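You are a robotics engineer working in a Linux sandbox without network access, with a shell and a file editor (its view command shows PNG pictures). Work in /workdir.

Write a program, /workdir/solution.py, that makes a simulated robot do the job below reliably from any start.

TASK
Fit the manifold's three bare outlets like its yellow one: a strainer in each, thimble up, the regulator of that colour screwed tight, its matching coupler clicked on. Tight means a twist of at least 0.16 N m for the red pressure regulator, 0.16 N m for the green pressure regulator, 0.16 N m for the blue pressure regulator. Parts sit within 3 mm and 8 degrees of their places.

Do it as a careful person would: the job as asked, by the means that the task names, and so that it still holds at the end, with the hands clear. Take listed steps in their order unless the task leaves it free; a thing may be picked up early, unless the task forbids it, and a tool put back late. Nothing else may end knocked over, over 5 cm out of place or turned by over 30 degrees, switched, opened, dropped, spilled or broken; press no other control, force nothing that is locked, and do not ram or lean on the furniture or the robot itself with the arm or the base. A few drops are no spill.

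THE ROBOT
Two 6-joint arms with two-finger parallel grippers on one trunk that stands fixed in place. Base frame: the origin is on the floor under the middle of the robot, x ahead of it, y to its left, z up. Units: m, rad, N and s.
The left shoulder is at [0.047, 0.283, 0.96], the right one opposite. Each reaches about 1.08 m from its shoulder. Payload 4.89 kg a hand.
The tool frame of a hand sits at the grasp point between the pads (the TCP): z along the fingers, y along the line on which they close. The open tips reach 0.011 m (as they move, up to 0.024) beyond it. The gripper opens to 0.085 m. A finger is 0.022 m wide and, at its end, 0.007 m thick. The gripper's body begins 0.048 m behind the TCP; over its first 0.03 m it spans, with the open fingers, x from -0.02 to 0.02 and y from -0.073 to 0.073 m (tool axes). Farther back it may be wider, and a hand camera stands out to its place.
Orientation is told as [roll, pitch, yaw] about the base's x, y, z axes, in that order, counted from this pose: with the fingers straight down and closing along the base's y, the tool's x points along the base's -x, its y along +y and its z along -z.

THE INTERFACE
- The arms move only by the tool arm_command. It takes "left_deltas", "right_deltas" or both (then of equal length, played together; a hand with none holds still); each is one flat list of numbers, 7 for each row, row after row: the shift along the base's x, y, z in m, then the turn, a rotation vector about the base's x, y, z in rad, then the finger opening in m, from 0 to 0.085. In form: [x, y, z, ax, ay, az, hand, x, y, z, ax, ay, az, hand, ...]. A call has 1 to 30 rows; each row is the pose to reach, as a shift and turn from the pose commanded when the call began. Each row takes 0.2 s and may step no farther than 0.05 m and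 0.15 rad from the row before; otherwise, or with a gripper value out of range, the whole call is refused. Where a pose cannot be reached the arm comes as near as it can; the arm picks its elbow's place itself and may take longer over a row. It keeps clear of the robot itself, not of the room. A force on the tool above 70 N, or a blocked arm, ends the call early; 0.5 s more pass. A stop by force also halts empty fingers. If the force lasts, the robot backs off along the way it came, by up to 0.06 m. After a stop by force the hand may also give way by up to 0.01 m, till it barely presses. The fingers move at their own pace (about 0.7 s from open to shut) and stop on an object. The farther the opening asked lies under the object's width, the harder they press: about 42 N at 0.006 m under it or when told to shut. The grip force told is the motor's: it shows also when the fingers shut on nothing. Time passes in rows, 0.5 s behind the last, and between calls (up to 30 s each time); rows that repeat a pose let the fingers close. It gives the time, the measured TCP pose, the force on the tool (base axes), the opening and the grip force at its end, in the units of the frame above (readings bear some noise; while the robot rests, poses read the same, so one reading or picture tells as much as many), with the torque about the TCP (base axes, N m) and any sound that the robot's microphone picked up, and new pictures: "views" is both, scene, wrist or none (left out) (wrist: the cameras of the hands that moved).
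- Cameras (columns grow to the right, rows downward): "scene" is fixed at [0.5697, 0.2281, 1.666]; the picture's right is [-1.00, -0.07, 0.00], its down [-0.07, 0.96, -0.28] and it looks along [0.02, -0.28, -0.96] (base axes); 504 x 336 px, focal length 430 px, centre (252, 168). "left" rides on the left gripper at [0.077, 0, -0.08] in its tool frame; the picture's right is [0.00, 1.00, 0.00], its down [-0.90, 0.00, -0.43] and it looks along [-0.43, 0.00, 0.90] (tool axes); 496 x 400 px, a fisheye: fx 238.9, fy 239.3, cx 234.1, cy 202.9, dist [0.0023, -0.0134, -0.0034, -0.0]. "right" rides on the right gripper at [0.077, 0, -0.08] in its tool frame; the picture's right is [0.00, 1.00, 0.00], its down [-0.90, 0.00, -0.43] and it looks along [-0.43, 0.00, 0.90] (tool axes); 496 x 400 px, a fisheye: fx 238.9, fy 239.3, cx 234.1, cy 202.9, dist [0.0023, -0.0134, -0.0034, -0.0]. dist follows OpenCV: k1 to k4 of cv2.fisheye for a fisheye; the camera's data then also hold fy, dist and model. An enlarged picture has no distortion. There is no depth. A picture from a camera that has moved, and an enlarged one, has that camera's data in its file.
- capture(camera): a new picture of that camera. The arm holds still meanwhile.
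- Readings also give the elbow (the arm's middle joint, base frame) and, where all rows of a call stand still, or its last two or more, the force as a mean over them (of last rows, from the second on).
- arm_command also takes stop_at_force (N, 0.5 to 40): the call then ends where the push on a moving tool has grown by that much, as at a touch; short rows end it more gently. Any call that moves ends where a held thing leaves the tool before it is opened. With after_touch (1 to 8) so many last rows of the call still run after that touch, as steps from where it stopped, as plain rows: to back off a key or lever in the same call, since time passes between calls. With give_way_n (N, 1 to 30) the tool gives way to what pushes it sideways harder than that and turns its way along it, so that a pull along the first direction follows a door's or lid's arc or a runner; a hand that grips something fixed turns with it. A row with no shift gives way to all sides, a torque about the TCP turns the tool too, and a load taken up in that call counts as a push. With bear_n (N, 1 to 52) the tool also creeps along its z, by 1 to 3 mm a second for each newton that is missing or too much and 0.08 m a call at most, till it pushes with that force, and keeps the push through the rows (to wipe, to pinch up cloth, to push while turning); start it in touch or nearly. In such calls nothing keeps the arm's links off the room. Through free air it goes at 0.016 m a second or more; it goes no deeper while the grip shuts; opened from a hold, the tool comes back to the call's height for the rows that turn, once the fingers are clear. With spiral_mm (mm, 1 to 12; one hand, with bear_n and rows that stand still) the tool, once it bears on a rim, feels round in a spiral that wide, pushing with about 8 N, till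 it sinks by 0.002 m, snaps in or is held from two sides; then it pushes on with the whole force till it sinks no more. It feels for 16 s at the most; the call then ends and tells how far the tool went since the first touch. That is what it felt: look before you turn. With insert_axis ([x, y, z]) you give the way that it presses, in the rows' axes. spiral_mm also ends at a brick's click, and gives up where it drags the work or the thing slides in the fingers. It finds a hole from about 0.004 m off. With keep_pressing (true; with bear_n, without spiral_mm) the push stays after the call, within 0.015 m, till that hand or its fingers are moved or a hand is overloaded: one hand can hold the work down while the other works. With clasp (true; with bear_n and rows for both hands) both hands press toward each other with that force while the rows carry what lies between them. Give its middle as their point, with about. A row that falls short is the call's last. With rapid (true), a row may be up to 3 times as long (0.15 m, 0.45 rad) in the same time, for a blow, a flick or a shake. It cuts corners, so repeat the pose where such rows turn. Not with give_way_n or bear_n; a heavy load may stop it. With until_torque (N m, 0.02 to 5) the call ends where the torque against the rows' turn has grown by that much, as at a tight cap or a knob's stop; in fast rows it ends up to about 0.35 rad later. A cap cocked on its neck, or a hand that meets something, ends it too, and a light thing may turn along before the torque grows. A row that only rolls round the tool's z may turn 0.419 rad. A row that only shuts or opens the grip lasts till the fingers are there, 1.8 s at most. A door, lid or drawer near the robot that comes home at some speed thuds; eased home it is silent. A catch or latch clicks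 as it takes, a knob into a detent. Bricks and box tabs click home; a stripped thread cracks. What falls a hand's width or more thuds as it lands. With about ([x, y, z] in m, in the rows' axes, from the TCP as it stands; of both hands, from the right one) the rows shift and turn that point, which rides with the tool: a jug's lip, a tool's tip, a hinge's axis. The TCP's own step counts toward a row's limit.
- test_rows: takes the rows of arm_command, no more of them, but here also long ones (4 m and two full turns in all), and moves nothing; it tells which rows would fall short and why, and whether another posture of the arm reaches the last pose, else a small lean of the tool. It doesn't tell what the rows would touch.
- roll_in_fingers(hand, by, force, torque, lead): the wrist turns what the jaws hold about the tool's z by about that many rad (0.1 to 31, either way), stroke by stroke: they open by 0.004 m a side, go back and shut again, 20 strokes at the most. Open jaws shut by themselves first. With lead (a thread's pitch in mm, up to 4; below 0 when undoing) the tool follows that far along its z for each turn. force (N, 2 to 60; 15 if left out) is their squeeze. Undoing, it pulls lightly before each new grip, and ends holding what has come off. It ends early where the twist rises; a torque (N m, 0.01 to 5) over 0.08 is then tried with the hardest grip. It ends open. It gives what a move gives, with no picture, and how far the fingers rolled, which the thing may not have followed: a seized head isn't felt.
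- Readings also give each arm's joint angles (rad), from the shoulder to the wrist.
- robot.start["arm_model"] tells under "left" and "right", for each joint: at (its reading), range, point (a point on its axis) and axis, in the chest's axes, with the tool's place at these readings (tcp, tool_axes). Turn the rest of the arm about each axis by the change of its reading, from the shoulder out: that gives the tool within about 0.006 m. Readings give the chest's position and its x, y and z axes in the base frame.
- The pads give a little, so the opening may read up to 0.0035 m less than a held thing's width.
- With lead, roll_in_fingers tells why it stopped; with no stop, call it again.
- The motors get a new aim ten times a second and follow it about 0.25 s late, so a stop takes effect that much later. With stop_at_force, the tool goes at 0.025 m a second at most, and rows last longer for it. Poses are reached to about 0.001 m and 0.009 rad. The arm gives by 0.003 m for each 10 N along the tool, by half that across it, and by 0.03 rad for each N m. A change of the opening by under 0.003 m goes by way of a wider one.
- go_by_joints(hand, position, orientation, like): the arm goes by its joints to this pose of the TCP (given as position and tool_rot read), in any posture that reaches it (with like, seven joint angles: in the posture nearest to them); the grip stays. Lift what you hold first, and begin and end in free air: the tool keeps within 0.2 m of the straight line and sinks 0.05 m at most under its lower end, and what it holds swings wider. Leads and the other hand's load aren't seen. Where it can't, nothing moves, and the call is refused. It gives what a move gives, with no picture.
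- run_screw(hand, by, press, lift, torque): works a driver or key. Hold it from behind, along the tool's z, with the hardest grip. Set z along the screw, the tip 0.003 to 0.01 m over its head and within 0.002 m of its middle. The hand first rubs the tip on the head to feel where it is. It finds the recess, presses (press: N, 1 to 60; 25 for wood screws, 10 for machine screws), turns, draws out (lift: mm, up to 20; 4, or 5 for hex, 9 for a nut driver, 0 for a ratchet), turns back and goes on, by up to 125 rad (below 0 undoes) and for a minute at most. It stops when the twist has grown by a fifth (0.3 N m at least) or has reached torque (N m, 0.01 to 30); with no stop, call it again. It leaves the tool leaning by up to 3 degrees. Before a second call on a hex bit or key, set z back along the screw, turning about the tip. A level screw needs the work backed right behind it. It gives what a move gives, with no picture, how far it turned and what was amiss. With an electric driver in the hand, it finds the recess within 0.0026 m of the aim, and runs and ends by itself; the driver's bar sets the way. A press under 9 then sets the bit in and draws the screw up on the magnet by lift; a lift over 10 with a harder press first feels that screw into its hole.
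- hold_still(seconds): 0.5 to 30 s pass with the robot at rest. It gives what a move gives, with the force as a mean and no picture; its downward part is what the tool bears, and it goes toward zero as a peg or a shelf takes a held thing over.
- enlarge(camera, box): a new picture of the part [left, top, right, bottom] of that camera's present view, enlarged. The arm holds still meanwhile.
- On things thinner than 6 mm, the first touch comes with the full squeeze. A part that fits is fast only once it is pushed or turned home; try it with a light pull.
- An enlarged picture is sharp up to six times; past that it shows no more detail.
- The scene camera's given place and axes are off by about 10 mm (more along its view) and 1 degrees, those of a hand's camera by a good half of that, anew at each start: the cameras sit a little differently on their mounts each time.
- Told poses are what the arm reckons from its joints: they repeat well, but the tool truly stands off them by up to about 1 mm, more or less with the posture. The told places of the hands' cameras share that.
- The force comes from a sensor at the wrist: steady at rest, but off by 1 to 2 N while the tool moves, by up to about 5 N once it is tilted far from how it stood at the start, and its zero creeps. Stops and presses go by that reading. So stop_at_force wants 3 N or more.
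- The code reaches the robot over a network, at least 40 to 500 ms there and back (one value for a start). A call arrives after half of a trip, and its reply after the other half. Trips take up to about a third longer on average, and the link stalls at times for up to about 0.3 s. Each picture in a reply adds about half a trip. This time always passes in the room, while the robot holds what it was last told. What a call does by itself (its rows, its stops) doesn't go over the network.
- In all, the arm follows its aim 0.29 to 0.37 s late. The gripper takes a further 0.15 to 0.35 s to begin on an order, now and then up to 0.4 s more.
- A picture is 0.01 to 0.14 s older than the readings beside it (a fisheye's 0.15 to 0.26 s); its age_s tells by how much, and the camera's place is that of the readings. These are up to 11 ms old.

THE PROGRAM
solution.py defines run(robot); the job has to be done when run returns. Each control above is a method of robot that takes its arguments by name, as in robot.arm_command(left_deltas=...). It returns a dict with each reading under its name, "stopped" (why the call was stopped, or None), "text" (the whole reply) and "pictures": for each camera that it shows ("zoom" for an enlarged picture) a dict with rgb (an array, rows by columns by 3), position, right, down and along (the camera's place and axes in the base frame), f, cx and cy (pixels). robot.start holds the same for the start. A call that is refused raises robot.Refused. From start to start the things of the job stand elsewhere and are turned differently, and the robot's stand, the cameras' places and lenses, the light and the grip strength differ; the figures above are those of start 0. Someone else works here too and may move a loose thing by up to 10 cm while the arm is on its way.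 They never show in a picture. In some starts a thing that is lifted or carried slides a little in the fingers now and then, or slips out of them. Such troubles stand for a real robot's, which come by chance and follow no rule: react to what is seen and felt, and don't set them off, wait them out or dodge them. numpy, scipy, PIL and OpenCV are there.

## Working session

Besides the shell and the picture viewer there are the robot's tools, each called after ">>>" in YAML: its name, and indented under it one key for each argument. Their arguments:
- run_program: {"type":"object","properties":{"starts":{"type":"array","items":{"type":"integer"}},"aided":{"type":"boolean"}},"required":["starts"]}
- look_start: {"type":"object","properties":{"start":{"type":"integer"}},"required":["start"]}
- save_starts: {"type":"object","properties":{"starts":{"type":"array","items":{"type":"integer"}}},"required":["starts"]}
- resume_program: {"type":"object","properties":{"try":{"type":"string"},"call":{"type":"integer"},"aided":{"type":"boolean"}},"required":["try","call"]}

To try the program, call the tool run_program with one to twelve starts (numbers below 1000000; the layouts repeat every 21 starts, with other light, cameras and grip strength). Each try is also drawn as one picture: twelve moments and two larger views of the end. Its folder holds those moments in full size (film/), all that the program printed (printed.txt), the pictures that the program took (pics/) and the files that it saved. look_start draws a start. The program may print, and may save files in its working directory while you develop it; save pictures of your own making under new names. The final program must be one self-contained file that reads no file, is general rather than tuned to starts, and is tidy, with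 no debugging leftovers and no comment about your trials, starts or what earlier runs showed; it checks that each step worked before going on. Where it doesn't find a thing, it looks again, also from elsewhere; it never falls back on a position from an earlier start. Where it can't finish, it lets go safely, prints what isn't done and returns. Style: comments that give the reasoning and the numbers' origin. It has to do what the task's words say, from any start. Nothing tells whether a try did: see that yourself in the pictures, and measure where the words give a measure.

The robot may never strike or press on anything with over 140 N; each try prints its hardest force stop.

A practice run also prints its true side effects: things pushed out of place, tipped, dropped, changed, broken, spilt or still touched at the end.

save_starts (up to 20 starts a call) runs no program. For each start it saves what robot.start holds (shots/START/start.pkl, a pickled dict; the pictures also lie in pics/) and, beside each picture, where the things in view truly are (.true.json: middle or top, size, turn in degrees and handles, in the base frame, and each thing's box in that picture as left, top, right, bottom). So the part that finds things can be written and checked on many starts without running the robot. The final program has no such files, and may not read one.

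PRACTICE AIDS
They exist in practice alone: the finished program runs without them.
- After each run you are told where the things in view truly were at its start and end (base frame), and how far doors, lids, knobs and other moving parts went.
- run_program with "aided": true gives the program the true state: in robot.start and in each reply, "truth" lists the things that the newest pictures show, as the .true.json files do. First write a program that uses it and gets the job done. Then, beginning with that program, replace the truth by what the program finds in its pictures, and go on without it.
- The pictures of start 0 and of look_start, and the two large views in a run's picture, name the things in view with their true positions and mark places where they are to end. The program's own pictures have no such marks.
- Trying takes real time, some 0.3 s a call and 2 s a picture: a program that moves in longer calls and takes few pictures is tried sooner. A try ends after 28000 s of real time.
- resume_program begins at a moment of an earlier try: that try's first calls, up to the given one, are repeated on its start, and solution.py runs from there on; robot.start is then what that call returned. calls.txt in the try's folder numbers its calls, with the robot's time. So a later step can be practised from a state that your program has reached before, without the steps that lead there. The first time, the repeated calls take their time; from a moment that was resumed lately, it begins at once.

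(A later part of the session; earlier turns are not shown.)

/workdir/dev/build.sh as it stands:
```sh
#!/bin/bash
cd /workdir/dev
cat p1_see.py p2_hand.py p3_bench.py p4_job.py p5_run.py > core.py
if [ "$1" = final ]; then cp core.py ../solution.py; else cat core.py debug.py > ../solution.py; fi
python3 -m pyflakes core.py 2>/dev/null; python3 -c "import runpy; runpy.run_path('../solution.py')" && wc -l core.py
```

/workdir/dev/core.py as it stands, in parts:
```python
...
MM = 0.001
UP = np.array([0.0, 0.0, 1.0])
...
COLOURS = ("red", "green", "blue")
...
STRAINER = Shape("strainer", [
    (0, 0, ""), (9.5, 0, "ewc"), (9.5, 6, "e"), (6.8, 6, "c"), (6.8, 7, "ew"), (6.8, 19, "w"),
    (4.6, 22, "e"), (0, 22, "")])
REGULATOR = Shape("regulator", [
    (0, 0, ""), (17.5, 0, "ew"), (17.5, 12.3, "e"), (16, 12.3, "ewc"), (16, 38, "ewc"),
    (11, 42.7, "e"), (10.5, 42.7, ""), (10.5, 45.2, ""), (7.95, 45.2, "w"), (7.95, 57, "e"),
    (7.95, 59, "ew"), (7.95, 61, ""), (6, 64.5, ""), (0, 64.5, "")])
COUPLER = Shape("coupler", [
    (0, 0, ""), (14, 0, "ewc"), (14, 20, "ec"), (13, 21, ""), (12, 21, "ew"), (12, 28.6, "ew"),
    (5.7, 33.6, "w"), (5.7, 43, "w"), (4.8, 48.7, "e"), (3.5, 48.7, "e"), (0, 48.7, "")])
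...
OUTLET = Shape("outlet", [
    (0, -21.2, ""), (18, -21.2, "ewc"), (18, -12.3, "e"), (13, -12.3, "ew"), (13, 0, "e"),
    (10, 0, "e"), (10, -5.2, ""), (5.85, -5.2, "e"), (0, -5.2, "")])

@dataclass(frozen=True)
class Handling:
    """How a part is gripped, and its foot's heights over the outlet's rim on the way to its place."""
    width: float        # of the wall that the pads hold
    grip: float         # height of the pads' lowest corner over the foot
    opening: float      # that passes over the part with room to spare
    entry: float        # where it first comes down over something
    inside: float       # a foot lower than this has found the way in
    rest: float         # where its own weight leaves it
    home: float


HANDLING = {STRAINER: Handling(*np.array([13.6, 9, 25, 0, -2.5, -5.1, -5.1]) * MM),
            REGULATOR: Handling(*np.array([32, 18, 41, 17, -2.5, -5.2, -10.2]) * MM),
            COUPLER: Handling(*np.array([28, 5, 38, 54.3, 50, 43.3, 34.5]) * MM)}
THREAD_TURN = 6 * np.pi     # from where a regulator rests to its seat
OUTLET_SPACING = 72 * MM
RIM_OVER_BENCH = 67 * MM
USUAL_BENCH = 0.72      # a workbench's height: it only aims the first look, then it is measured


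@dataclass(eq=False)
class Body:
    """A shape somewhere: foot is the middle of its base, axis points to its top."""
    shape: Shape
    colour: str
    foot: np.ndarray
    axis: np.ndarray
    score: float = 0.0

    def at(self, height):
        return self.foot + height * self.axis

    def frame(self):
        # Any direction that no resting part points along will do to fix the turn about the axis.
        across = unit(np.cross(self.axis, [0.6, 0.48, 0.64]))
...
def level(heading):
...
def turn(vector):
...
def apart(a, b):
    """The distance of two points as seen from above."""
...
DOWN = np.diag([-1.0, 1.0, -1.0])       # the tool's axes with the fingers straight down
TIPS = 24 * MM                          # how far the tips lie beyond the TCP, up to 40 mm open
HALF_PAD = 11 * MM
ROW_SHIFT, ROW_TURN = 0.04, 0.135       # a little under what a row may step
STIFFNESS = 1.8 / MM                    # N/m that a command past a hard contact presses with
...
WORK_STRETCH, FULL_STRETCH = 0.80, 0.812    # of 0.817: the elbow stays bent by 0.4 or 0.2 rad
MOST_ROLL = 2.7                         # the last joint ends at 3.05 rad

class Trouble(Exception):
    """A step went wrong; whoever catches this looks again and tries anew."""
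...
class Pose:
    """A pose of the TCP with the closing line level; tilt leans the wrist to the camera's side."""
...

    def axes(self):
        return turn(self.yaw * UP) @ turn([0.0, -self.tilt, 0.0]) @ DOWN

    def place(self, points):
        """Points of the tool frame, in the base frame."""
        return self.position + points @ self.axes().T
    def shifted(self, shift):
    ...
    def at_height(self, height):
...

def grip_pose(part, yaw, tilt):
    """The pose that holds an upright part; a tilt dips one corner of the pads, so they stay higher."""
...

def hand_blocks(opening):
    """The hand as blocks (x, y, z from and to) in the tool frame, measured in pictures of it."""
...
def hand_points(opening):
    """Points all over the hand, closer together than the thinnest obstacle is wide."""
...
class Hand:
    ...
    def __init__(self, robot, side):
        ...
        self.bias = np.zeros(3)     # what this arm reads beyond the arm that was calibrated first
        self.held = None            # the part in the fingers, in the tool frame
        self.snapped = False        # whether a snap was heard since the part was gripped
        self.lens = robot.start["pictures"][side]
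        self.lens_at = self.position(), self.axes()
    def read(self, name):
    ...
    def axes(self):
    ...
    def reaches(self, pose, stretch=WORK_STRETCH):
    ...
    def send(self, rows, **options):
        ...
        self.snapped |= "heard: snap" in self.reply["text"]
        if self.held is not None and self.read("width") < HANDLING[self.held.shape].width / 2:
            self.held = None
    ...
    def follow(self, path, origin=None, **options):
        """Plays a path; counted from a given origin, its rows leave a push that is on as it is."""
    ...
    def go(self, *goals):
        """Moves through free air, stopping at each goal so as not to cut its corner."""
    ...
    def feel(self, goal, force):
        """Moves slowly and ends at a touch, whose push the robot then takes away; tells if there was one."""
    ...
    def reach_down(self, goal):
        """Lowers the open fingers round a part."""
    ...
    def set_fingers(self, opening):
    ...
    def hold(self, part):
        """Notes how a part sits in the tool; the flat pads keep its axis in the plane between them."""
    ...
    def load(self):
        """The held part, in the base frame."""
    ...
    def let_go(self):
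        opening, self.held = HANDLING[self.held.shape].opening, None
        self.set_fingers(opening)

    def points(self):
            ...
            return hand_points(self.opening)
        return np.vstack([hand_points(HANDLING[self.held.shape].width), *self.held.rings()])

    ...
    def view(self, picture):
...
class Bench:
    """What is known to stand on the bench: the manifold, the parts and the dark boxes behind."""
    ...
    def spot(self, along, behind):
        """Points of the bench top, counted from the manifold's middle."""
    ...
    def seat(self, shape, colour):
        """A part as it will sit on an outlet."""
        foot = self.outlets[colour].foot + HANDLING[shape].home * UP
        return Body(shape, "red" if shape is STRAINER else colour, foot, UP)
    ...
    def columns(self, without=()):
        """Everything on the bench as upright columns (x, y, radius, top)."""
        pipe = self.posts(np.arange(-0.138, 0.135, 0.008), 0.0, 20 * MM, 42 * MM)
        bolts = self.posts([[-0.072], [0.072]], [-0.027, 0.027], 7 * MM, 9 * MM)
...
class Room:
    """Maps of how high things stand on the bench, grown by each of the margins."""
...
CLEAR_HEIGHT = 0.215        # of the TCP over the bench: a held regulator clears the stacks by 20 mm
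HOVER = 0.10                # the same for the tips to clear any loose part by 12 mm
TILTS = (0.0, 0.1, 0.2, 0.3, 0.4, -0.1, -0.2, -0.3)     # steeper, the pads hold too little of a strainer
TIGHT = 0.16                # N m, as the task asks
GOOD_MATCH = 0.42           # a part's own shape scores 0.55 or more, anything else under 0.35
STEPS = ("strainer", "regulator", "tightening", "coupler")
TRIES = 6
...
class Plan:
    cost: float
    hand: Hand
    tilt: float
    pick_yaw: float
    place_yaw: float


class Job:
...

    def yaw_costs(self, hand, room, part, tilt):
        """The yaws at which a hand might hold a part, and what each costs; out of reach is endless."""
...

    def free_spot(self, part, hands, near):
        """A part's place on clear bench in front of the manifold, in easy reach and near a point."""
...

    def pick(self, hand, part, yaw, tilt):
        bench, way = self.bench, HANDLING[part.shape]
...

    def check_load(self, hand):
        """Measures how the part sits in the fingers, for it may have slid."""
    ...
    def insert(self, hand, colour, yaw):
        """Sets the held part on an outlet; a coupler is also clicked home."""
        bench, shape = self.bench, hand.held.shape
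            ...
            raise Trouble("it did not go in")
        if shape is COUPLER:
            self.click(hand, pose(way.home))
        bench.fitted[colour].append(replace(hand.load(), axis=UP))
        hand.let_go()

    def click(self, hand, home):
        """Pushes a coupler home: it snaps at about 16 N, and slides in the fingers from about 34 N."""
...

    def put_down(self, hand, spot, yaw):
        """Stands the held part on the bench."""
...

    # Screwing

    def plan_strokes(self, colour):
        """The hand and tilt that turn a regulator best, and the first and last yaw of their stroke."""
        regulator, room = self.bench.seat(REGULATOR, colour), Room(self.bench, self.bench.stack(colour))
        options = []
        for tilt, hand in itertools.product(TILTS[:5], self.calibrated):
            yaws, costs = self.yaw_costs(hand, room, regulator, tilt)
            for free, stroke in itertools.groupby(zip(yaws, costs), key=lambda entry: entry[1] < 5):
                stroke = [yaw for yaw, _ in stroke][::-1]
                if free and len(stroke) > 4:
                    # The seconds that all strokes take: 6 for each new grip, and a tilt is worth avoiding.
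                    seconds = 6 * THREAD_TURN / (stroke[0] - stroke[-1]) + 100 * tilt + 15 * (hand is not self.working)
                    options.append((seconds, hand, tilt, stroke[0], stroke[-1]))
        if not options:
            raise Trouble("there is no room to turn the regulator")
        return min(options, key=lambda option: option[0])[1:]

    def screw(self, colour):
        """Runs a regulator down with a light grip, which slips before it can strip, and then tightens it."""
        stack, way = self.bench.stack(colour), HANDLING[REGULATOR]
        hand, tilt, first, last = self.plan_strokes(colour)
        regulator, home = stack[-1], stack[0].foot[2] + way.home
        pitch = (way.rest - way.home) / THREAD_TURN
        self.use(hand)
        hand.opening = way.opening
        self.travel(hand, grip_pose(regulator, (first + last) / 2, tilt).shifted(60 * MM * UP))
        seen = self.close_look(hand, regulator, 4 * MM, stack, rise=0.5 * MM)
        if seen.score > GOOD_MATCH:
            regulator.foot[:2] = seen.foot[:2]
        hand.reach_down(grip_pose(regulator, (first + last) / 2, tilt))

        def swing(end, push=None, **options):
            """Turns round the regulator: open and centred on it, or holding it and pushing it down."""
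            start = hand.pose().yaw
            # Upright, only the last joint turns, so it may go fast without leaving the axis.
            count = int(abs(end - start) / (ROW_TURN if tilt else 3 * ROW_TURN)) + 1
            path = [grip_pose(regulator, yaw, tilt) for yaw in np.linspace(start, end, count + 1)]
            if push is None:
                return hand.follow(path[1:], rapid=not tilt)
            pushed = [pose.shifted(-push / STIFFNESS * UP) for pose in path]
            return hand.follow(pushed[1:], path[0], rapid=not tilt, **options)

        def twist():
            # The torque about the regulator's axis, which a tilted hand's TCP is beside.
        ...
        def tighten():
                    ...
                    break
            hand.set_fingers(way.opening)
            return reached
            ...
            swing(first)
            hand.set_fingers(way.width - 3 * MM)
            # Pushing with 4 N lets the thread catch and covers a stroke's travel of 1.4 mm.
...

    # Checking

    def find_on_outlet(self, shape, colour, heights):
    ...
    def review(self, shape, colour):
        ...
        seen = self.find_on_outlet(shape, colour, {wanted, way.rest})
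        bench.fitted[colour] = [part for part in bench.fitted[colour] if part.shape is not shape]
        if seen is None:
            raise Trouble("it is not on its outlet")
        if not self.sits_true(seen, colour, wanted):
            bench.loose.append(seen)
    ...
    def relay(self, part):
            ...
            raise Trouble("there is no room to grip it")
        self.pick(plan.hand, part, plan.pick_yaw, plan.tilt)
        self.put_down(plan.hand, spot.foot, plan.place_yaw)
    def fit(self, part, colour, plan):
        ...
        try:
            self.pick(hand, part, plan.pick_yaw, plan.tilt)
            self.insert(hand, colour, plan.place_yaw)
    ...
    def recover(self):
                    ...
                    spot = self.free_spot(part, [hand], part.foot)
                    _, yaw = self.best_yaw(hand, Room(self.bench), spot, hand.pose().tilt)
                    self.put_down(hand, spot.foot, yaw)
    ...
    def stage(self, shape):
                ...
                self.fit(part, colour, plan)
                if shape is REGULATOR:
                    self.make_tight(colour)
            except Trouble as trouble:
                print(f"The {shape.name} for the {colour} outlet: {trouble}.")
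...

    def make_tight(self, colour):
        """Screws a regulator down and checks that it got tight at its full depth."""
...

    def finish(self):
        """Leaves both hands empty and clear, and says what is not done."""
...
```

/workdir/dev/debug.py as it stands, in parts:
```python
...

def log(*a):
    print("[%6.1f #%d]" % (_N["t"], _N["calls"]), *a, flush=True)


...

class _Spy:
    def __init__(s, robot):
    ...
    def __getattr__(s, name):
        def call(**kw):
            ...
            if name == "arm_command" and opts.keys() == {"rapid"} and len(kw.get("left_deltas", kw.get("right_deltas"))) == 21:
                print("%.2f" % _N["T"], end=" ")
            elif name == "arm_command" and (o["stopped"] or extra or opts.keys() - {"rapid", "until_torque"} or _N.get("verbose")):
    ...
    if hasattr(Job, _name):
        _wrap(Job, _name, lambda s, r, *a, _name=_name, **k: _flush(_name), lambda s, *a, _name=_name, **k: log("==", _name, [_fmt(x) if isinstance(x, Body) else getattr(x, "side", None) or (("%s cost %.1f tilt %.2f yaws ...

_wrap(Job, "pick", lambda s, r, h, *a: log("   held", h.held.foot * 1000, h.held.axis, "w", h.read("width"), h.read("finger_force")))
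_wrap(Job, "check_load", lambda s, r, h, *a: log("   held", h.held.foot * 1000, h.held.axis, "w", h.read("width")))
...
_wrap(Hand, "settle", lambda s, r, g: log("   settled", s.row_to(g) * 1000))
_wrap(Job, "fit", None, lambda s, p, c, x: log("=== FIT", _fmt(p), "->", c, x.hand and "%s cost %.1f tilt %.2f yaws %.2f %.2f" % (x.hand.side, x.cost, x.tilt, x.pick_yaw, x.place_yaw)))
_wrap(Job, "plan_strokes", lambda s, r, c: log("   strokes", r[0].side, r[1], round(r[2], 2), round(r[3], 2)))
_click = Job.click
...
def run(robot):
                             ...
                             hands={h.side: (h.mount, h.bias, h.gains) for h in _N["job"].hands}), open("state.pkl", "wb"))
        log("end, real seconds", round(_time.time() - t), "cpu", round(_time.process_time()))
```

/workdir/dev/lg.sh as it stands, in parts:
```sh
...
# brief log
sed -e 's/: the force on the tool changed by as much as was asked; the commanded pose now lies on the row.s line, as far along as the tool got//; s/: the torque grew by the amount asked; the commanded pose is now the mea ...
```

```bash
cd /workdir/dev; cp -r . /tmp/dev_backup_$(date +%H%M); python3 - <<'E'
from ed import *
between(P1,'@dataclass(frozen=True)\nclass Handling:','THREAD_TURN =','''@dataclass(frozen=True)
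class WayIn:
    """The heights of a part's foot over the outlet's rim on the way to its place, found by touch."""
    entry: float        # where it first comes down over something
    inside: float       # a foot lower than this has found the way in
    rest: float         # where its own weight leaves it
    home: float


WAYS = {STRAINER: WayIn(*np.array([0, -2.5, -5.1, -5.1]) * MM),
        REGULATOR: WayIn(*np.array([17, -2.5, -5.2, -10.2]) * MM),
        COUPLER: WayIn(*np.array([54.3, 50, 43.3, 34.5]) * MM)}
''')
between(P2,'    def axes(self):\n        return turn(self.yaw','    def place(self, points):','''    def axes(self):
        ahead, cos, sin = level(self.yaw), np.cos(self.tilt), np.sin(self.tilt)
        return np.array([-cos * ahead - sin * UP, [-ahead[1], ahead[0], 0.0], sin * ahead - cos * UP]).T

''')
between(P2,'def grip_pose(part, yaw, tilt):','def hand_blocks','''@dataclass(frozen=True)
class Grip:
    """How the pads hold a part."""
    width: float        # of the wall between them
    height: float       # of their lowest corner over the part's foot
    cost: float = 0.0   # how much less it is liked than the plain grip
    tilt: float = 0.0   # against the part's axis
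    aside: float = 0.0  # from that axis, to the camera's side

    def opening(self):
        return self.width + 10 * MM

    def pose(self, part, yaw):
        """The pose that holds an upright part; a tilt dips one corner of the pads, so they stay higher."""
        tips = part.at(self.height + HALF_PAD * abs(np.sin(self.tilt))) - self.aside * level(yaw)
        pose = Pose(tips, yaw, self.tilt)
        return pose.shifted(-TIPS * pose.axes()[:, 2])


# A part is held by its body or, where that is hemmed in, 30 mm higher by its neck.
PLAIN_GRIPS = {STRAINER: [Grip(13.6 * MM, 9 * MM)],
               REGULATOR: [Grip(32 * MM, 18 * MM), Grip(15.9 * MM, 48 * MM, cost=2.0)],
               COUPLER: [Grip(28 * MM, 5 * MM), Grip(11.4 * MM, 35 * MM, cost=2.0)]}


def grips_for(shape):
    """All grips for an upright part, the best first; each keeps 4 mm or more of its wall between the pads."""
    stances = [(tilt, 0.0) for tilt in (0.0, 0.1, 0.2, 0.3, 0.4, -0.1, -0.2, -0.3)]
    stances += itertools.product((0.0, 0.1, 0.2, -0.1, -0.2), (6 * MM, -6 * MM))
    grips = [replace(grip, tilt=tilt, aside=aside, cost=grip.cost + 5 * abs(tilt) + 1.5 * (aside != 0))
             for grip in PLAIN_GRIPS[shape] for tilt, aside in stances]
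    return sorted(grips, key=lambda grip: grip.cost)


''')
sub(P2,'''        self.held = None            # the part in the fingers, in the tool frame
''','''        self.held = None            # the part in the fingers, in the tool frame
        self.grip = None
''')
sub(P2,'HANDLING[self.held.shape].width / 2','self.grip.width / 2')
sub(P2,'''        opening, self.held = HANDLING[self.held.shape].opening, None
        self.set_fingers(opening)
''','''        self.held = None
        self.set_fingers(self.grip.opening())
''')
sub(P2,'hand_points(HANDLING[self.held.shape].width)','hand_points(self.grip.width)')
sub(P3,'HANDLING[shape].home','WAYS[shape].home')
sub(P3,'np.arange(-0.138, 0.135, 0.008), 0.0, 20 * MM, 42 * MM','np.arange(-0.140, 0.137, 0.006), 0.0, 18.5 * MM, 42 * MM')
s=open(P4).read().replace('HANDLING','WAYS'); open(P4,'w').write(s)
sub(P4,'TILTS = (0.0, 0.1, 0.2, 0.3, 0.4, -0.1, -0.2, -0.3)     # steeper, the pads hold too little of a strainer\n','')
sub(P4,'''    hand: Hand
    tilt: float
    pick_yaw: float
    place_yaw: float
''','''    hand: Hand = None
    grip: Grip = None
    pick_yaw: float = 0.0
    place_yaw: float = 0.0
''')
between(P4,'    def yaw_costs(self','    def free_spot','''    def yaw_costs(self, hand, room, part, grip):
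        """The yaws at which a hand might hold a part, and what each costs; out of reach is endless."""
        # Beside the pipe there may be room only for a hand that is square to it.
        yaws = self.bench.facing + np.arange(-32, 33) * np.pi / 24
        costs = np.full(len(yaws), np.inf)
        for n, yaw in enumerate(yaws):
            pose = grip.pose(part, yaw)
            if hand.reaches(pose) and hand.reaches(pose.at_height(self.bench.height + CLEAR_HEIGHT), FULL_STRETCH):
                costs[n] = room.cost(pose, grip.opening())
        return yaws, costs

    def best_yaw(self, hand, room, part, grip):
        yaws, costs = self.yaw_costs(hand, room, part, grip)
        # Other things equal, the camera stays on the robot's side, with the clearest view.
        costs += 0.4 * np.abs(yaws - self.bench.facing)
        return costs.min(), yaws[costs.argmin()]

    def plan(self, part, goal, under=()):
        """The easiest way to take a part to a goal with one grip."""
        here, there = Room(self.bench, [part]), Room(self.bench, [part, *under])
        best = Plan(np.inf)
        for grip, hand in itertools.product(grips_for(part.shape), self.calibrated):
            cost = grip.cost + 0.5 * (hand is not self.working)
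            if cost < best.cost:
                pick, pick_yaw = self.best_yaw(hand, here, part, grip)
                if cost + pick < best.cost:
                    place, place_yaw = self.best_yaw(hand, there, goal, grip)
                    if cost + pick + place < best.cost:
                        best = Plan(cost + pick + place, hand, grip, pick_yaw, place_yaw)
        return best

''')
between(P4,'    def pick(self, hand, part, yaw, tilt):','    def check_load','''    def pick(self, part, plan):
        bench, hand, grip = self.bench, plan.hand, plan.grip
        self.use(hand)
        hand.opening = grip.opening()
        self.travel(hand, grip.pose(part, plan.pick_yaw).at_height(part.foot[2] + HOVER))
        # Somebody may have moved the part or put another beside it, so the last look is from here.
        known = list(bench.loose)
        self.look(hand, part.foot, 0.085)
        if part not in bench.loose:
            raise Trouble("the part is no longer where it was")
        seen = self.close_look(hand, part, 5 * MM)
        if seen.score > GOOD_MATCH:
            part.foot = seen.foot
        pose = grip.pose(part, plan.pick_yaw)
        if bench.loose != known and Room(bench, [part]).cost(pose, grip.opening()) > 1:
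            raise Trouble("something new stands by the part")
        hand.go(pose.at_height(part.at(part.shape.height + TIPS + 8 * MM)[2]))
        bench.loose.remove(part)
        hand.reach_down(pose)
        hand.set_fingers(0.0)
        # The pads give, so the opening reads up to 1.5 mm less than the width that they hold.
        if abs(hand.read("width") + 0.6 * MM - grip.width) > 2 * MM:
            raise Trouble("the fingers did not close on the part")
        hand.hold(part)
        hand.grip, hand.snapped = grip, False

''')
between(P4,'    def plan_strokes(self','        def twist():','''    def plan_strokes(self, colour):
        """The hand and grip that turn a regulator best, and the first and last yaw of their stroke."""
        regulator, room = self.bench.seat(REGULATOR, colour), Room(self.bench, self.bench.stack(colour))
        options = []
        for tilt, hand in itertools.product((0.0, 0.1, 0.2, 0.3, 0.4), self.calibrated):
            grip = replace(PLAIN_GRIPS[REGULATOR][0], tilt=tilt)
            yaws, costs = self.yaw_costs(hand, room, regulator, grip)
            for free, stroke in itertools.groupby(zip(yaws, costs), key=lambda entry: entry[1] < 5):
                stroke = [yaw for yaw, _ in stroke][::-1]
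                if free and len(stroke) > 4:
                    # The seconds that all strokes take: 6 for each new grip, and a tilt is worth avoiding.
                    seconds = 6 * THREAD_TURN / (stroke[0] - stroke[-1]) + 100 * tilt + 15 * (hand is not self.working)
                    options.append((seconds, hand, grip, stroke[0], stroke[-1]))
        if not options:
            raise Trouble("there is no room to turn the regulator")
        return min(options, key=lambda option: option[0])[1:]

    def screw(self, colour):
        """Runs a regulator down with a light grip, which slips before it can strip, and then tightens it."""
        stack, way = self.bench.stack(colour), WAYS[REGULATOR]
        hand, grip, first, last = self.plan_strokes(colour)
        regulator, home = stack[-1], stack[0].foot[2] + way.home
        pitch = (way.rest - way.home) / THREAD_TURN
        self.use(hand)
        hand.opening = grip.opening()
        self.travel(hand, grip.pose(regulator, (first + last) / 2).shifted(60 * MM * UP))
        seen = self.close_look(hand, regulator, 4 * MM, stack, rise=0.5 * MM)
        if seen.score > GOOD_MATCH:
            regulator.foot[:2] = seen.foot[:2]
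        hand.reach_down(grip.pose(regulator, (first + last) / 2))

        def swing(end, push=None, **options):
            """Turns round the regulator: open and centred on it, or holding it and pushing it down."""
            start = hand.pose().yaw
            # Upright, only the last joint turns, so it may go fast without leaving the axis.
            count = int(abs(end - start) / (ROW_TURN if grip.tilt else 3 * ROW_TURN)) + 1
            path = [grip.pose(regulator, yaw) for yaw in np.linspace(start, end, count + 1)]
            if push is None:
                return hand.follow(path[1:], rapid=not grip.tilt)
            pushed = [pose.shifted(-push / STIFFNESS * UP) for pose in path]
            return hand.follow(pushed[1:], path[0], rapid=not grip.tilt, **options)

''')
s=open(P4).read().replace('hand.set_fingers(way.opening)','hand.set_fingers(grip.opening())').replace('way.width - 3','grip.width - 3')
s=s.replace('self.pick(plan.hand, part, plan.pick_yaw, plan.tilt)','self.pick(part, plan)').replace('self.pick(hand, part, plan.pick_yaw, plan.tilt)','self.pick(part, plan)')
s=s.replace('self.best_yaw(hand, Room(self.bench), spot, hand.pose().tilt)','self.best_yaw(hand, Room(self.bench), spot, hand.grip)')
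open(P4,'w').write(s)
sub(P2,'MOST_ROLL = 2.7                         # the last joint ends at 3.05 rad','MOST_ROLL = 2.65                        # the last joint ends at 3.05 rad')

# debug: log to a file
sub(D,'''def log(*a):
    print("[%6.1f #%d]" % (_N["t"], _N["calls"]), *a, flush=True)
''','''import builtins
_LOG = []


def _out(*a, **k):
    if not _LOG: _LOG.append(open("log.txt", "w"))
    builtins.print(*a, **k, file=_LOG[0], flush=True)


def print(*a):
    builtins.print("[%d]" % _N["t"], *a); log("PRINT", *a)


def log(*a):
    _out("[%6.1f #%d]" % (_N["t"], _N["calls"]), *a)
''')
sub(D,'print("%.2f" % _N["T"], end=" ")','_out("%.2f" % _N["T"], end=" ")')
s=open(D).read()
s=s.replace('("%s cost %.1f tilt %.2f yaws %.2f %.2f" % (x.hand.side, x.cost, x.tilt, x.pick_yaw, x.place_yaw))','_plan(x)').replace('x.hand and "%s cost %.1f tilt %.2f yaws %.2f %.2f" % (x.hand.side, x.cost, x.tilt, x.pick_yaw, x.place_yaw)','_plan(x)')
s=s.replace('class _Spy:','''def _plan(x):
    return x.hand and "%s cost %.1f h%.0f tilt %.2f aside %.0f yaws %.2f %.2f" % (x.hand.side, x.cost, x.grip.height * 1000, x.grip.tilt, x.grip.aside * 1000, x.pick_yaw, x.place_yaw)


class _Spy:''')
s=s.replace('''_wrap(Job, "pick", lambda s, r, h, *a: log("   held", h.held.foot * 1000, h.held.axis, "w", h.read("width"), h.read("finger_force")))''','''_wrap(Job, "pick", lambda s, r, p, x: log("   held", x.hand.held.foot * 1000, x.hand.held.axis, "w", x.hand.read("width"), x.hand.read("finger_force")))''')
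s=s.replace('r[0].side, r[1], round','r[0].side, r[1].tilt, round')
s=s.replace('''        log("end, real seconds"''','''        print("end, real seconds"''')
open(D,'w').write(s)
s=open('lg.sh').read().replace('printed.txt','log.txt'); open('lg.sh','w').write(s)
E
./build.sh; grep -n "HANDLING\|grip_pose\|TILTS" core.py debug.py
cat >> off.py <<'E'
LAY=pickle.load(open('/workdir/dev/lay.pkl','rb'))
def job_from_layout(l):
    L=LAY[l]; j=Job(FakeRobot)
    j.bench=b=Bench([Body(OUTLET,c,f.copy(),UP) for c,f in zip(("yellow",)+COLOURS,L['outlets'])])
    j.calibrated=[h for h in j.hands if apart(h.base,b.middle)<1.05]
    b.seen_dark[:]=(np.abs((b.cells-b.middle)@b.along)<0.2)&((b.cells-b.middle)@b.behind>0.11)
    return j
E
python3 - <<'E'
import sys,time; sys.path.insert(0,'/workdir/dev')
from off import *
f=lambda x: x.hand and "%s cost %.1f h%.0f tilt %.2f aside %.0f yaws %.2f %.2f" % (x.hand.side, x.cost, x.grip.height * 1000, x.grip.tilt, x.grip.aside * 1000, x.pick_yaw, x.place_yaw)
p=Pose(np.zeros(3),0.7,0.3); print(np.abs(p.axes()-turn(p.yaw*UP)@turn([0,-p.tilt,0])@DOWN).max())
j=job_from_state('021_start7'); b=j.bench
for c in ('red','green'): b.fitted[c]=[b.seat(REGULATOR,c)]
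t=time.time(); print(f(j.plan(b.loose[1],b.seat(REGULATOR,'blue'),b.stack('blue'))),time.time()-t)
j=job_from_state('021_start3'); b=j.bench
for p in b.loose:
    c='green' if p.shape is STRAINER else p.colour
    t=time.time(); print(p.shape.name,p.foot,f(j.plan(p,b.seat(p.shape,c),b.stack(c))),time.time()-t)
E
```

```text
1461 core.py
2.220446049250313e-16
right cost 5.0 h48 tilt 0.10 aside -6 yaws -0.00 -0.00 0.650174617767334
regulator [ 0.587 -0.03   0.721] left cost 0.5 h18 tilt 0.00 aside 0 yaws -0.00 -0.00 0.06798768043518066
coupler [ 0.585 -0.234  0.721] left cost 0.5 h5 tilt 0.00 aside 0 yaws -0.00 -0.00 0.08345580101013184
strainer [ 0.698 -0.189  0.721] left cost 5.5 h9 tilt 0.10 aside 6 yaws -0.00 -0.00 0.6110818386077881
```

```bash
cd /workdir/dev; nproc; cat > t6.py <<'E'
import sys,time; sys.path.insert(0,'/workdir/dev')
from off import *
from multiprocessing import Pool
def one(l):
    rng=np.random.default_rng(l); j=job_from_layout(l); b=j.bench; out=[]
    for shape in (STRAINER,REGULATOR,COUPLER):
        bad=[]
        for k in range(14):
            al=rng.uniform(-0.17,0.17); be=rng.choice([-1,1])*(0.018+shape.radius+rng.uniform(0,0.02))
            for c in COLOURS:
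                b.fitted[c]=[b.seat(s,c) for s in {STRAINER:(),REGULATOR:(REGULATOR,),COUPLER:(REGULATOR,COUPLER)}[shape]]
            p=Body(shape,'red',b.spot(al,be),UP); b.loose=[p]
            plan=j.plan(p,j.free_spot(p,j.calibrated,b.middle))
            if plan.hand is None: bad.append((round(al*1000),round(be*1000)))
        out.append((shape.name[:3],bad))
    return l,b.middle[:2].round(2),out
with Pool(8) as P:
    for r in P.map(one,range(21)): print(*r)
E
time OMP_NUM_THREADS=1 python3 t6.py
```

```text
2
0 [0.77 0.  ] [('str', [(64, 30)]), ('reg', []), ('cou', [])]
1 [0.82 0.11] [('str', [(86, 34), (98, 34)]), ('reg', []), ('cou', [(111, 50)])]
2 [ 0.93 -0.  ] [('str', [(78, 29), (45, 41), (-37, 31), (-52, 45), (94, 34), (119, 40)]), ('reg', [(-32, 47), (123, 44), (-1, 49), (-55, 40), (69, 53), (-32, 39)]), ('cou', [(25, 44), (2, 37), (64, 43), (-46, 32), (-120, 36), (-20, 44)])]
3 [ 0.71 -0.07] [('str', []), ('reg', []), ('cou', [])]
4 [ 0.71 -0.05] [('str', []), ('reg', []), ('cou', [])]
5 [0.85 0.02] [('str', [(-73, 29), (-40, 28), (52, 36)]), ('reg', []), ('cou', [(73, 44), (105, 35), (18, 42), (45, 50), (-32, 33), (9, 37)])]
6 [ 0.82 -0.11] [('str', [(61, 30)]), ('reg', []), ('cou', [])]
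7 [ 0.82 -0.01] [('str', [(-93, 34)]), ('reg', []), ('cou', [(-30, 37), (16, 38)])]
8 [0.81 0.04] [('str', [(-88, 31)]), ('reg', []), ('cou', [(39, 41)])]
9 [0.83 0.03] [('str', [(-5, 28)]), ('reg', []), ('cou', [])]
10 [ 0.77 -0.11] [('str', []), ('reg', []), ('cou', [])]
11 [0.77 0.04] [('str', []), ('reg', []), ('cou', [])]
12 [0.62 0.54] [('str', [(-109, 34), (-92, 30), (-102, 30)]), ('reg', []), ('cou', [])]
13 [ 0.66 -0.02] [('str', [(-81, 29)]), ('reg', []), ('cou', [])]
14 [0.86 0.05] [('str', [(84, 40), (-116, -28)]), ('reg', []), ('cou', [(67, 41), (25, 41)])]
15 [ 0.89 -0.06] [('str', [(66, 34), (-155, 39), (-120, 34), (-15, 47), (-82, -29), (-86, 35)]), ('reg', [(-51, 51), (-55, 53), (-50, 50), (-102, 41)]), ('cou', [(-12, 44), (112, 49), (0, 43), (59, 37), (-114, 44)])]
16 [0.77 0.1 ] [('str', [(-107, 31)]), ('reg', []), ('cou', [])]
17 [ 0.76 -0.01] [('str', []), ('reg', []), ('cou', [])]
18 [0.57 0.  ] [('str', []), ('reg', []), ('cou', [])]
19 [0.8  0.06] [('str', []), ('reg', []), ('cou', [])]
20 [0.58 0.1 ] [('str', [(-58, 29)]), ('reg', []), ('cou', [])]
real	3m7.759s
user	6m6.669s
sys	0m1.070s
```

```bash
cd /workdir/dev; python3 - <<'E'
from ed import *
sub(P4,'STEPS = ("strainer", "regulator", "tightening", "coupler")','STEPS = ("strainer", "regulator", "tightening", "coupler", "clicking")')
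sub(P4,'''    def plan(self, part, goal, under=()):
        """The easiest way to take a part to a goal with one grip."""''','''    def plan(self, part, goal, under=(), grips=None):
        """The easiest way to take a part to a goal with one grip."""''')
sub(P4,'itertools.product(grips_for(part.shape), self.calibrated)','itertools.product(grips or grips_for(part.shape), self.calibrated)')
sub(P4,'"""Sets the held part on an outlet; a coupler is also clicked home."""','"""Sets the held part on an outlet."""')
sub(P4,'''        if shape is COUPLER:
            self.click(hand, pose(way.home))
''','')
between(P4,'    def click(self, hand, home):','    def put_down','')
sub(P4,'        hand.grip, hand.snapped = grip, False','        hand.grip = grip')
sub(P4,'    # Screwing\n','    # Making a part fast\n')
sub(P4,'''    # Checking
''','''    def click(self, colour):
        """Pushes a coupler home with the shut fingertips, for it would slide through a weak grip."""
        stack, seat = self.bench.stack(colour), self.bench.seat(COUPLER, colour)
        coupler = stack[-1]
        plan = self.plan(coupler, coupler, stack, [Grip(0.0, COUPLER.height, 5 * tilt, tilt) for tilt in REACHING_TILTS])
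        if plan.hand is None:
            raise Trouble("it is out of reach")
        hand, above = plan.hand, plan.grip.pose(coupler, plan.place_yaw).shifted(6 * MM * UP)
        self.use(hand)
        self.travel(hand, above)
        hand.set_fingers(0.0)
        hand.snapped = False
        # It snaps at about 16 N; the second push is for a stiff one.
        for force in (24, 36):
            if not hand.snapped:
                hand.feel(plan.grip.pose(seat, plan.place_yaw).shifted(-(force + 6) / STIFFNESS * UP), force)
        hand.opening = PLAIN_GRIPS[COUPLER][0].opening()
        hand.go(above)
        if not hand.snapped:
            raise Trouble("it did not click")

    # Checking
''')
sub(P4,'itertools.product((0.0, 0.1, 0.2, 0.3, 0.4), self.calibrated)','itertools.product(REACHING_TILTS, self.calibrated)')
sub(P2,'''    stances = [(tilt, 0.0) for tilt in (0.0, 0.1, 0.2, 0.3, 0.4, -0.1, -0.2, -0.3)]''','''    stances = [(tilt, 0.0) for tilt in (*REACHING_TILTS, -0.1, -0.2, -0.3)]''')
sub(P2,'''

def grips_for(shape):''','''REACHING_TILTS = (0.0, 0.1, 0.2, 0.3, 0.4)      # each step adds 20 mm to the arm's reach


def grips_for(shape):''')
between(P4,'        bench, way = self.bench, WAYS[shape]\n        wanted','        bench.fitted[colour] = [part','''        bench, rest = self.bench, WAYS[shape].rest
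        seen = self.find_on_outlet(shape, colour, [rest])
''')
sub(P4,'self.sits_true(seen, colour, wanted)','self.sits_true(seen, colour, rest)')
sub(P4,'''                if shape is REGULATOR:
                    self.make_tight(colour)
''','''                if shape is not STRAINER:
                    self.make_fast(shape, colour)
''')
between(P4,'    def make_tight(self','    def finish','''    def make_fast(self, shape, colour):
        """Screws a regulator down or clicks a coupler on, and checks that it is home."""
        way, fasten = WAYS[shape], self.screw if shape is REGULATOR else self.click
        for _ in range(3):
            try:
                fasten(colour)
                seen = self.find_on_outlet(shape, colour, [way.home, way.rest])
                if seen is None or not self.sits_true(seen, colour, way.home):
                    raise Trouble("it is not home")
                self.bench.fitted[colour][-1] = replace(seen, axis=UP)
                self.steps_done[colour] += 1
                return
            except Trouble as trouble:
                print(f"Making the {colour} {shape.name} fast: {trouble}.")
                self.recover()

''')
E
./build.sh
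```

```text
1470 core.py
```

>>> run_program:
  starts: [3,7,5,9,11,13]

```text
start 3: the program ran to its end; ended at 565 s after 352 calls; force stops 0; side effects: none; picture: runs/022_start3/film.png
truly, at the start (base frame, m): thimble strainer middle [0.698, -0.187, 0.731], turned -93.0 degrees; thimble strainer middle [0.638, 0.118, 0.731], turned 112.0 degrees; thimble strainer middle [0.656, -0.214, 0.731], turned -130.0 degrees; red pressure regulator middle [0.605, -0.145, 0.752], turned -133.0 degrees; red hose coupler middle [0.763, 0.241, 0.744], turned 130.0 degrees; green pressure regulator middle [0.586, -0.028, 0.752], turned -71.0 degrees; green hose coupler middle [0.585, -0.232, 0.744], turned -35.0 degrees; blue pressure regulator middle [0.764, -0.09, 0.752], turned -12.0 degrees; blue hose coupler middle [0.679, -0.064, 0.744], turned -50.0 degrees; sealed battery No. 1 middle [0.88, 0.05, 0.77], turned -86.0 degrees
truly, at the end (base frame, m): thimble strainer middle [0.725, -0.097, 0.793], turned -97.0 degrees; thimble strainer middle [0.725, -0.025, 0.793], turned 79.0 degrees; thimble strainer middle [0.725, -0.168, 0.793], turned -131.0 degrees; red pressure regulator middle [0.725, -0.024, 0.809], turned -170.0 degrees; red hose coupler middle [0.725, -0.024, 0.846], turned 131.0 degrees; green pressure regulator middle [0.725, -0.096, 0.809], turned -74.0 degrees; green hose coupler middle [0.725, -0.096, 0.846], turned -35.0 degrees; blue pressure regulator middle [0.725, -0.168, 0.809], turned -35.0 degrees; blue hose coupler middle [0.725, -0.168, 0.846], turned -57.0 degrees
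[564] end, real seconds 533 cpu 18

start 7: the program ran to its end; ended at 547 s after 350 calls; force stops 0; side effects: none; picture: runs/022_start7/film.png
truly, at the start (base frame, m): thimble strainer middle [0.662, -0.159, 0.731], turned -32.0 degrees; thimble strainer middle [0.732, -0.275, 0.731], turned 99.0 degrees; thimble strainer middle [0.761, -0.043, 0.731], turned 38.0 degrees; red pressure regulator middle [0.79, -0.153, 0.752], turned -15.0 degrees; red hose coupler middle [0.731, 0.006, 0.744], turned 26.0 degrees; green pressure regulator middle [0.659, 0.241, 0.752], turned 140.0 degrees; green hose coupler middle [0.757, 0.122, 0.744], turned 130.0 degrees; blue pressure regulator middle [0.866, -0.013, 0.752], turned -27.0 degrees; blue hose coupler middle [0.712, -0.098, 0.744], turned -80.0 degrees
truly, at the end (base frame, m): thimble strainer middle [0.825, -0.046, 0.793], turned -52.0 degrees; thimble strainer middle [0.824, -0.118, 0.793], turned 101.0 degrees; thimble strainer middle [0.825, 0.026, 0.793], turned 23.0 degrees; red pressure regulator middle [0.825, 0.026, 0.809], turned -73.0 degrees; red hose coupler middle [0.825, 0.026, 0.846], turned 4.0 degrees; green pressure regulator middle [0.825, -0.046, 0.809], turned 139.0 degrees; green hose coupler middle [0.825, -0.046, 0.846], turned 115.0 degrees; blue pressure regulator middle [0.825, -0.118, 0.809], turned -27.0 degrees; blue hose coupler middle [0.825, -0.118, 0.846], turned -79.0 degrees
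[469] The coupler for the green outlet: something new stands by the part.
[546] end, real seconds 501 cpu 17

start 5: the program ran to its end; ended at 581 s after 355 calls; force stops 0; side effects: none; picture: runs/022_start5/film.png
truly, at the start (base frame, m): thimble strainer middle [0.823, -0.196, 0.731], turned -179.0 degrees; thimble strainer middle [0.897, 0.208, 0.731], turned 61.0 degrees; thimble strainer middle [0.774, -0.157, 0.731], turned 45.0 degrees; red pressure regulator middle [0.86, -0.092, 0.752], turned -133.0 degrees; red hose coupler middle [0.727, 0.366, 0.744], turned -25.0 degrees; green pressure regulator middle [0.724, 0.197, 0.752], turned 105.0 degrees; green hose coupler middle [0.656, -0.139, 0.744], turned -112.0 degrees; blue pressure regulator middle [0.772, 0.07, 0.752], turned -4.0 degrees; blue hose coupler middle [0.728, -0.092, 0.744], turned -127.0 degrees
truly, at the end (base frame, m): thimble strainer middle [0.825, -0.068, 0.793], turned 180.0 degrees; thimble strainer middle [0.825, 0.076, 0.793], turned 84.0 degrees; thimble strainer middle [0.825, 0.003, 0.793], turned 45.0 degrees; red pressure regulator middle [0.825, 0.076, 0.809], turned 129.0 degrees; red hose coupler middle [0.825, 0.076, 0.846], turned -26.0 degrees; green pressure regulator middle [0.825, 0.004, 0.809], turned 106.0 degrees; green hose coupler middle [0.825, 0.004, 0.846], turned -111.0 degrees; blue pressure regulator middle [0.825, -0.068, 0.809], turned 14.0 degrees; blue hose coupler middle [0.825, -0.068, 0.846], turned -127.0 degrees
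[581] end, real seconds 536 cpu 17

start 9: the program ran to its end; ended at 652 s after 349 calls; force stops 0; side effects: none; picture: runs/022_start9/film.png
truly, at the start (base frame, m): thimble strainer middle [0.768, 0.079, 0.731], turned 75.0 degrees; thimble strainer middle [0.749, -0.223, 0.731], turned -33.0 degrees; thimble strainer middle [0.704, -0.023, 0.731], turned -172.0 degrees; red pressure regulator middle [0.714, -0.11, 0.752], turned 163.0 degrees; red hose coupler middle [0.852, 0.262, 0.744], turned 18.0 degrees; green pressure regulator middle [0.711, 0.235, 0.752], turned 31.0 degrees; green hose coupler middle [0.84, -0.173, 0.744], turned -91.0 degrees; blue pressure regulator middle [0.876, 0.032, 0.752], turned 146.0 degrees; blue hose coupler middle [0.751, 0.175, 0.744], turned 54.0 degrees
truly, at the end (base frame, m): thimble strainer middle [0.825, 0.075, 0.793], turned 97.0 degrees; thimble strainer middle [0.824, -0.069, 0.793], turned -34.0 degrees; thimble strainer middle [0.825, 0.004, 0.793], turned -171.0 degrees; red pressure regulator middle [0.825, 0.076, 0.809], turned -151.0 degrees; red hose coupler middle [0.825, 0.076, 0.846], turned 17.0 degrees; green pressure regulator middle [0.825, 0.004, 0.809], turned 31.0 degrees; green hose coupler middle [0.825, 0.004, 0.846], turned -69.0 degrees; blue pressure regulator middle [0.825, -0.068, 0.809], turned 168.0 degrees; blue hose coupler middle [0.825, -0.068, 0.846], turned 54.0 degrees
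[652] end, real seconds 570 cpu 16

start 11: the program ran to its end; ended at 594 s after 371 calls; force stops 0; side effects: none; picture: runs/022_start11/film.png
truly, at the start (base frame, m): thimble strainer middle [0.737, 0.013, 0.731], turned -156.0 degrees; thimble strainer middle [0.625, 0.209, 0.731], turned -12.0 degrees; thimble strainer middle [0.699, 0.135, 0.731], turned -95.0 degrees; red pressure regulator middle [0.627, 0.069, 0.752], turned -37.0 degrees; red hose coupler middle [0.633, -0.019, 0.744], turned -117.0 degrees; green pressure regulator middle [0.827, 0.164, 0.752], turned -42.0 degrees; green hose coupler middle [0.705, 0.196, 0.744], turned -157.0 degrees; blue pressure regulator middle [0.767, 0.296, 0.752], turned 106.0 degrees; blue hose coupler middle [0.84, 0.059, 0.744], turned -73.0 degrees; sealed battery No. 2 middle [0.91, -0.03, 0.77], turned -93.0 degrees; measuring jug middle [0.98, -0.18, 0.792], turned 70.0 degrees
truly, at the end (base frame, m): thimble strainer middle [0.775, 0.004, 0.793], turned -158.0 degrees; thimble strainer middle [0.774, -0.068, 0.793], turned 5.0 degrees; red pressure regulator middle [0.775, 0.076, 0.809], turned -82.0 degrees; red hose coupler middle [0.775, 0.076, 0.846], turned -117.0 degrees; green pressure regulator middle [0.775, 0.004, 0.809], turned -46.0 degrees; green hose coupler middle [0.775, 0.004, 0.846], turned -158.0 degrees; blue pressure regulator middle [0.775, -0.068, 0.809], turned 104.0 degrees; blue hose coupler middle [0.775, -0.068, 0.846], turned -88.0 degrees
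[74] The strainer for the red outlet: the fingers did not close on the part.
[593] end, real seconds 537 cpu 18

start 13: the program ran to its end; ended at 529 s after 333 calls; force stops 0; side effects: none; picture: runs/022_start13/film.png
truly, at the start (base frame, m): thimble strainer middle [0.637, 0.171, 0.731], turned -114.0 degrees; thimble strainer middle [0.563, -0.013, 0.731], turned 81.0 degrees; thimble strainer middle [0.582, -0.056, 0.731], turned -166.0 degrees; red pressure regulator middle [0.564, -0.186, 0.752], turned -156.0 degrees; red hose coupler middle [0.74, 0.144, 0.744], turned 126.0 degrees; green pressure regulator middle [0.534, 0.057, 0.752], turned -135.0 degrees; green hose coupler middle [0.736, 0.012, 0.744], turned -110.0 degrees; blue pressure regulator middle [0.634, 0.006, 0.752], turned -128.0 degrees; blue hose coupler middle [0.499, -0.191, 0.744], turned -143.0 degrees; measuring jug middle [0.88, -0.23, 0.792], turned 70.0 degrees; sealed battery No. 2 middle [0.81, -0.08, 0.77], turned -93.0 degrees; sealed battery No. 1 middle [0.83, 0.1, 0.77], turned -86.0 degrees
truly, at the end (base frame, m): thimble strainer middle [0.676, 0.026, 0.793], turned -131.0 degrees; thimble strainer middle [0.676, -0.046, 0.793], turned 89.0 degrees; thimble strainer middle [0.675, -0.118, 0.793], turned -167.0 degrees; red pressure regulator middle [0.675, 0.026, 0.809], turned -118.0 degrees; red hose coupler middle [0.675, 0.026, 0.846], turned 126.0 degrees; green pressure regulator middle [0.675, -0.046, 0.809], turned -135.0 degrees; green hose coupler middle [0.676, -0.046, 0.846], turned -132.0 degrees; blue pressure regulator middle [0.675, -0.118, 0.809], turned -105.0 degrees; blue hose coupler middle [0.675, -0.118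, 0.846], turned -142.0 degrees
[528] end, real seconds 501 cpu 16
```

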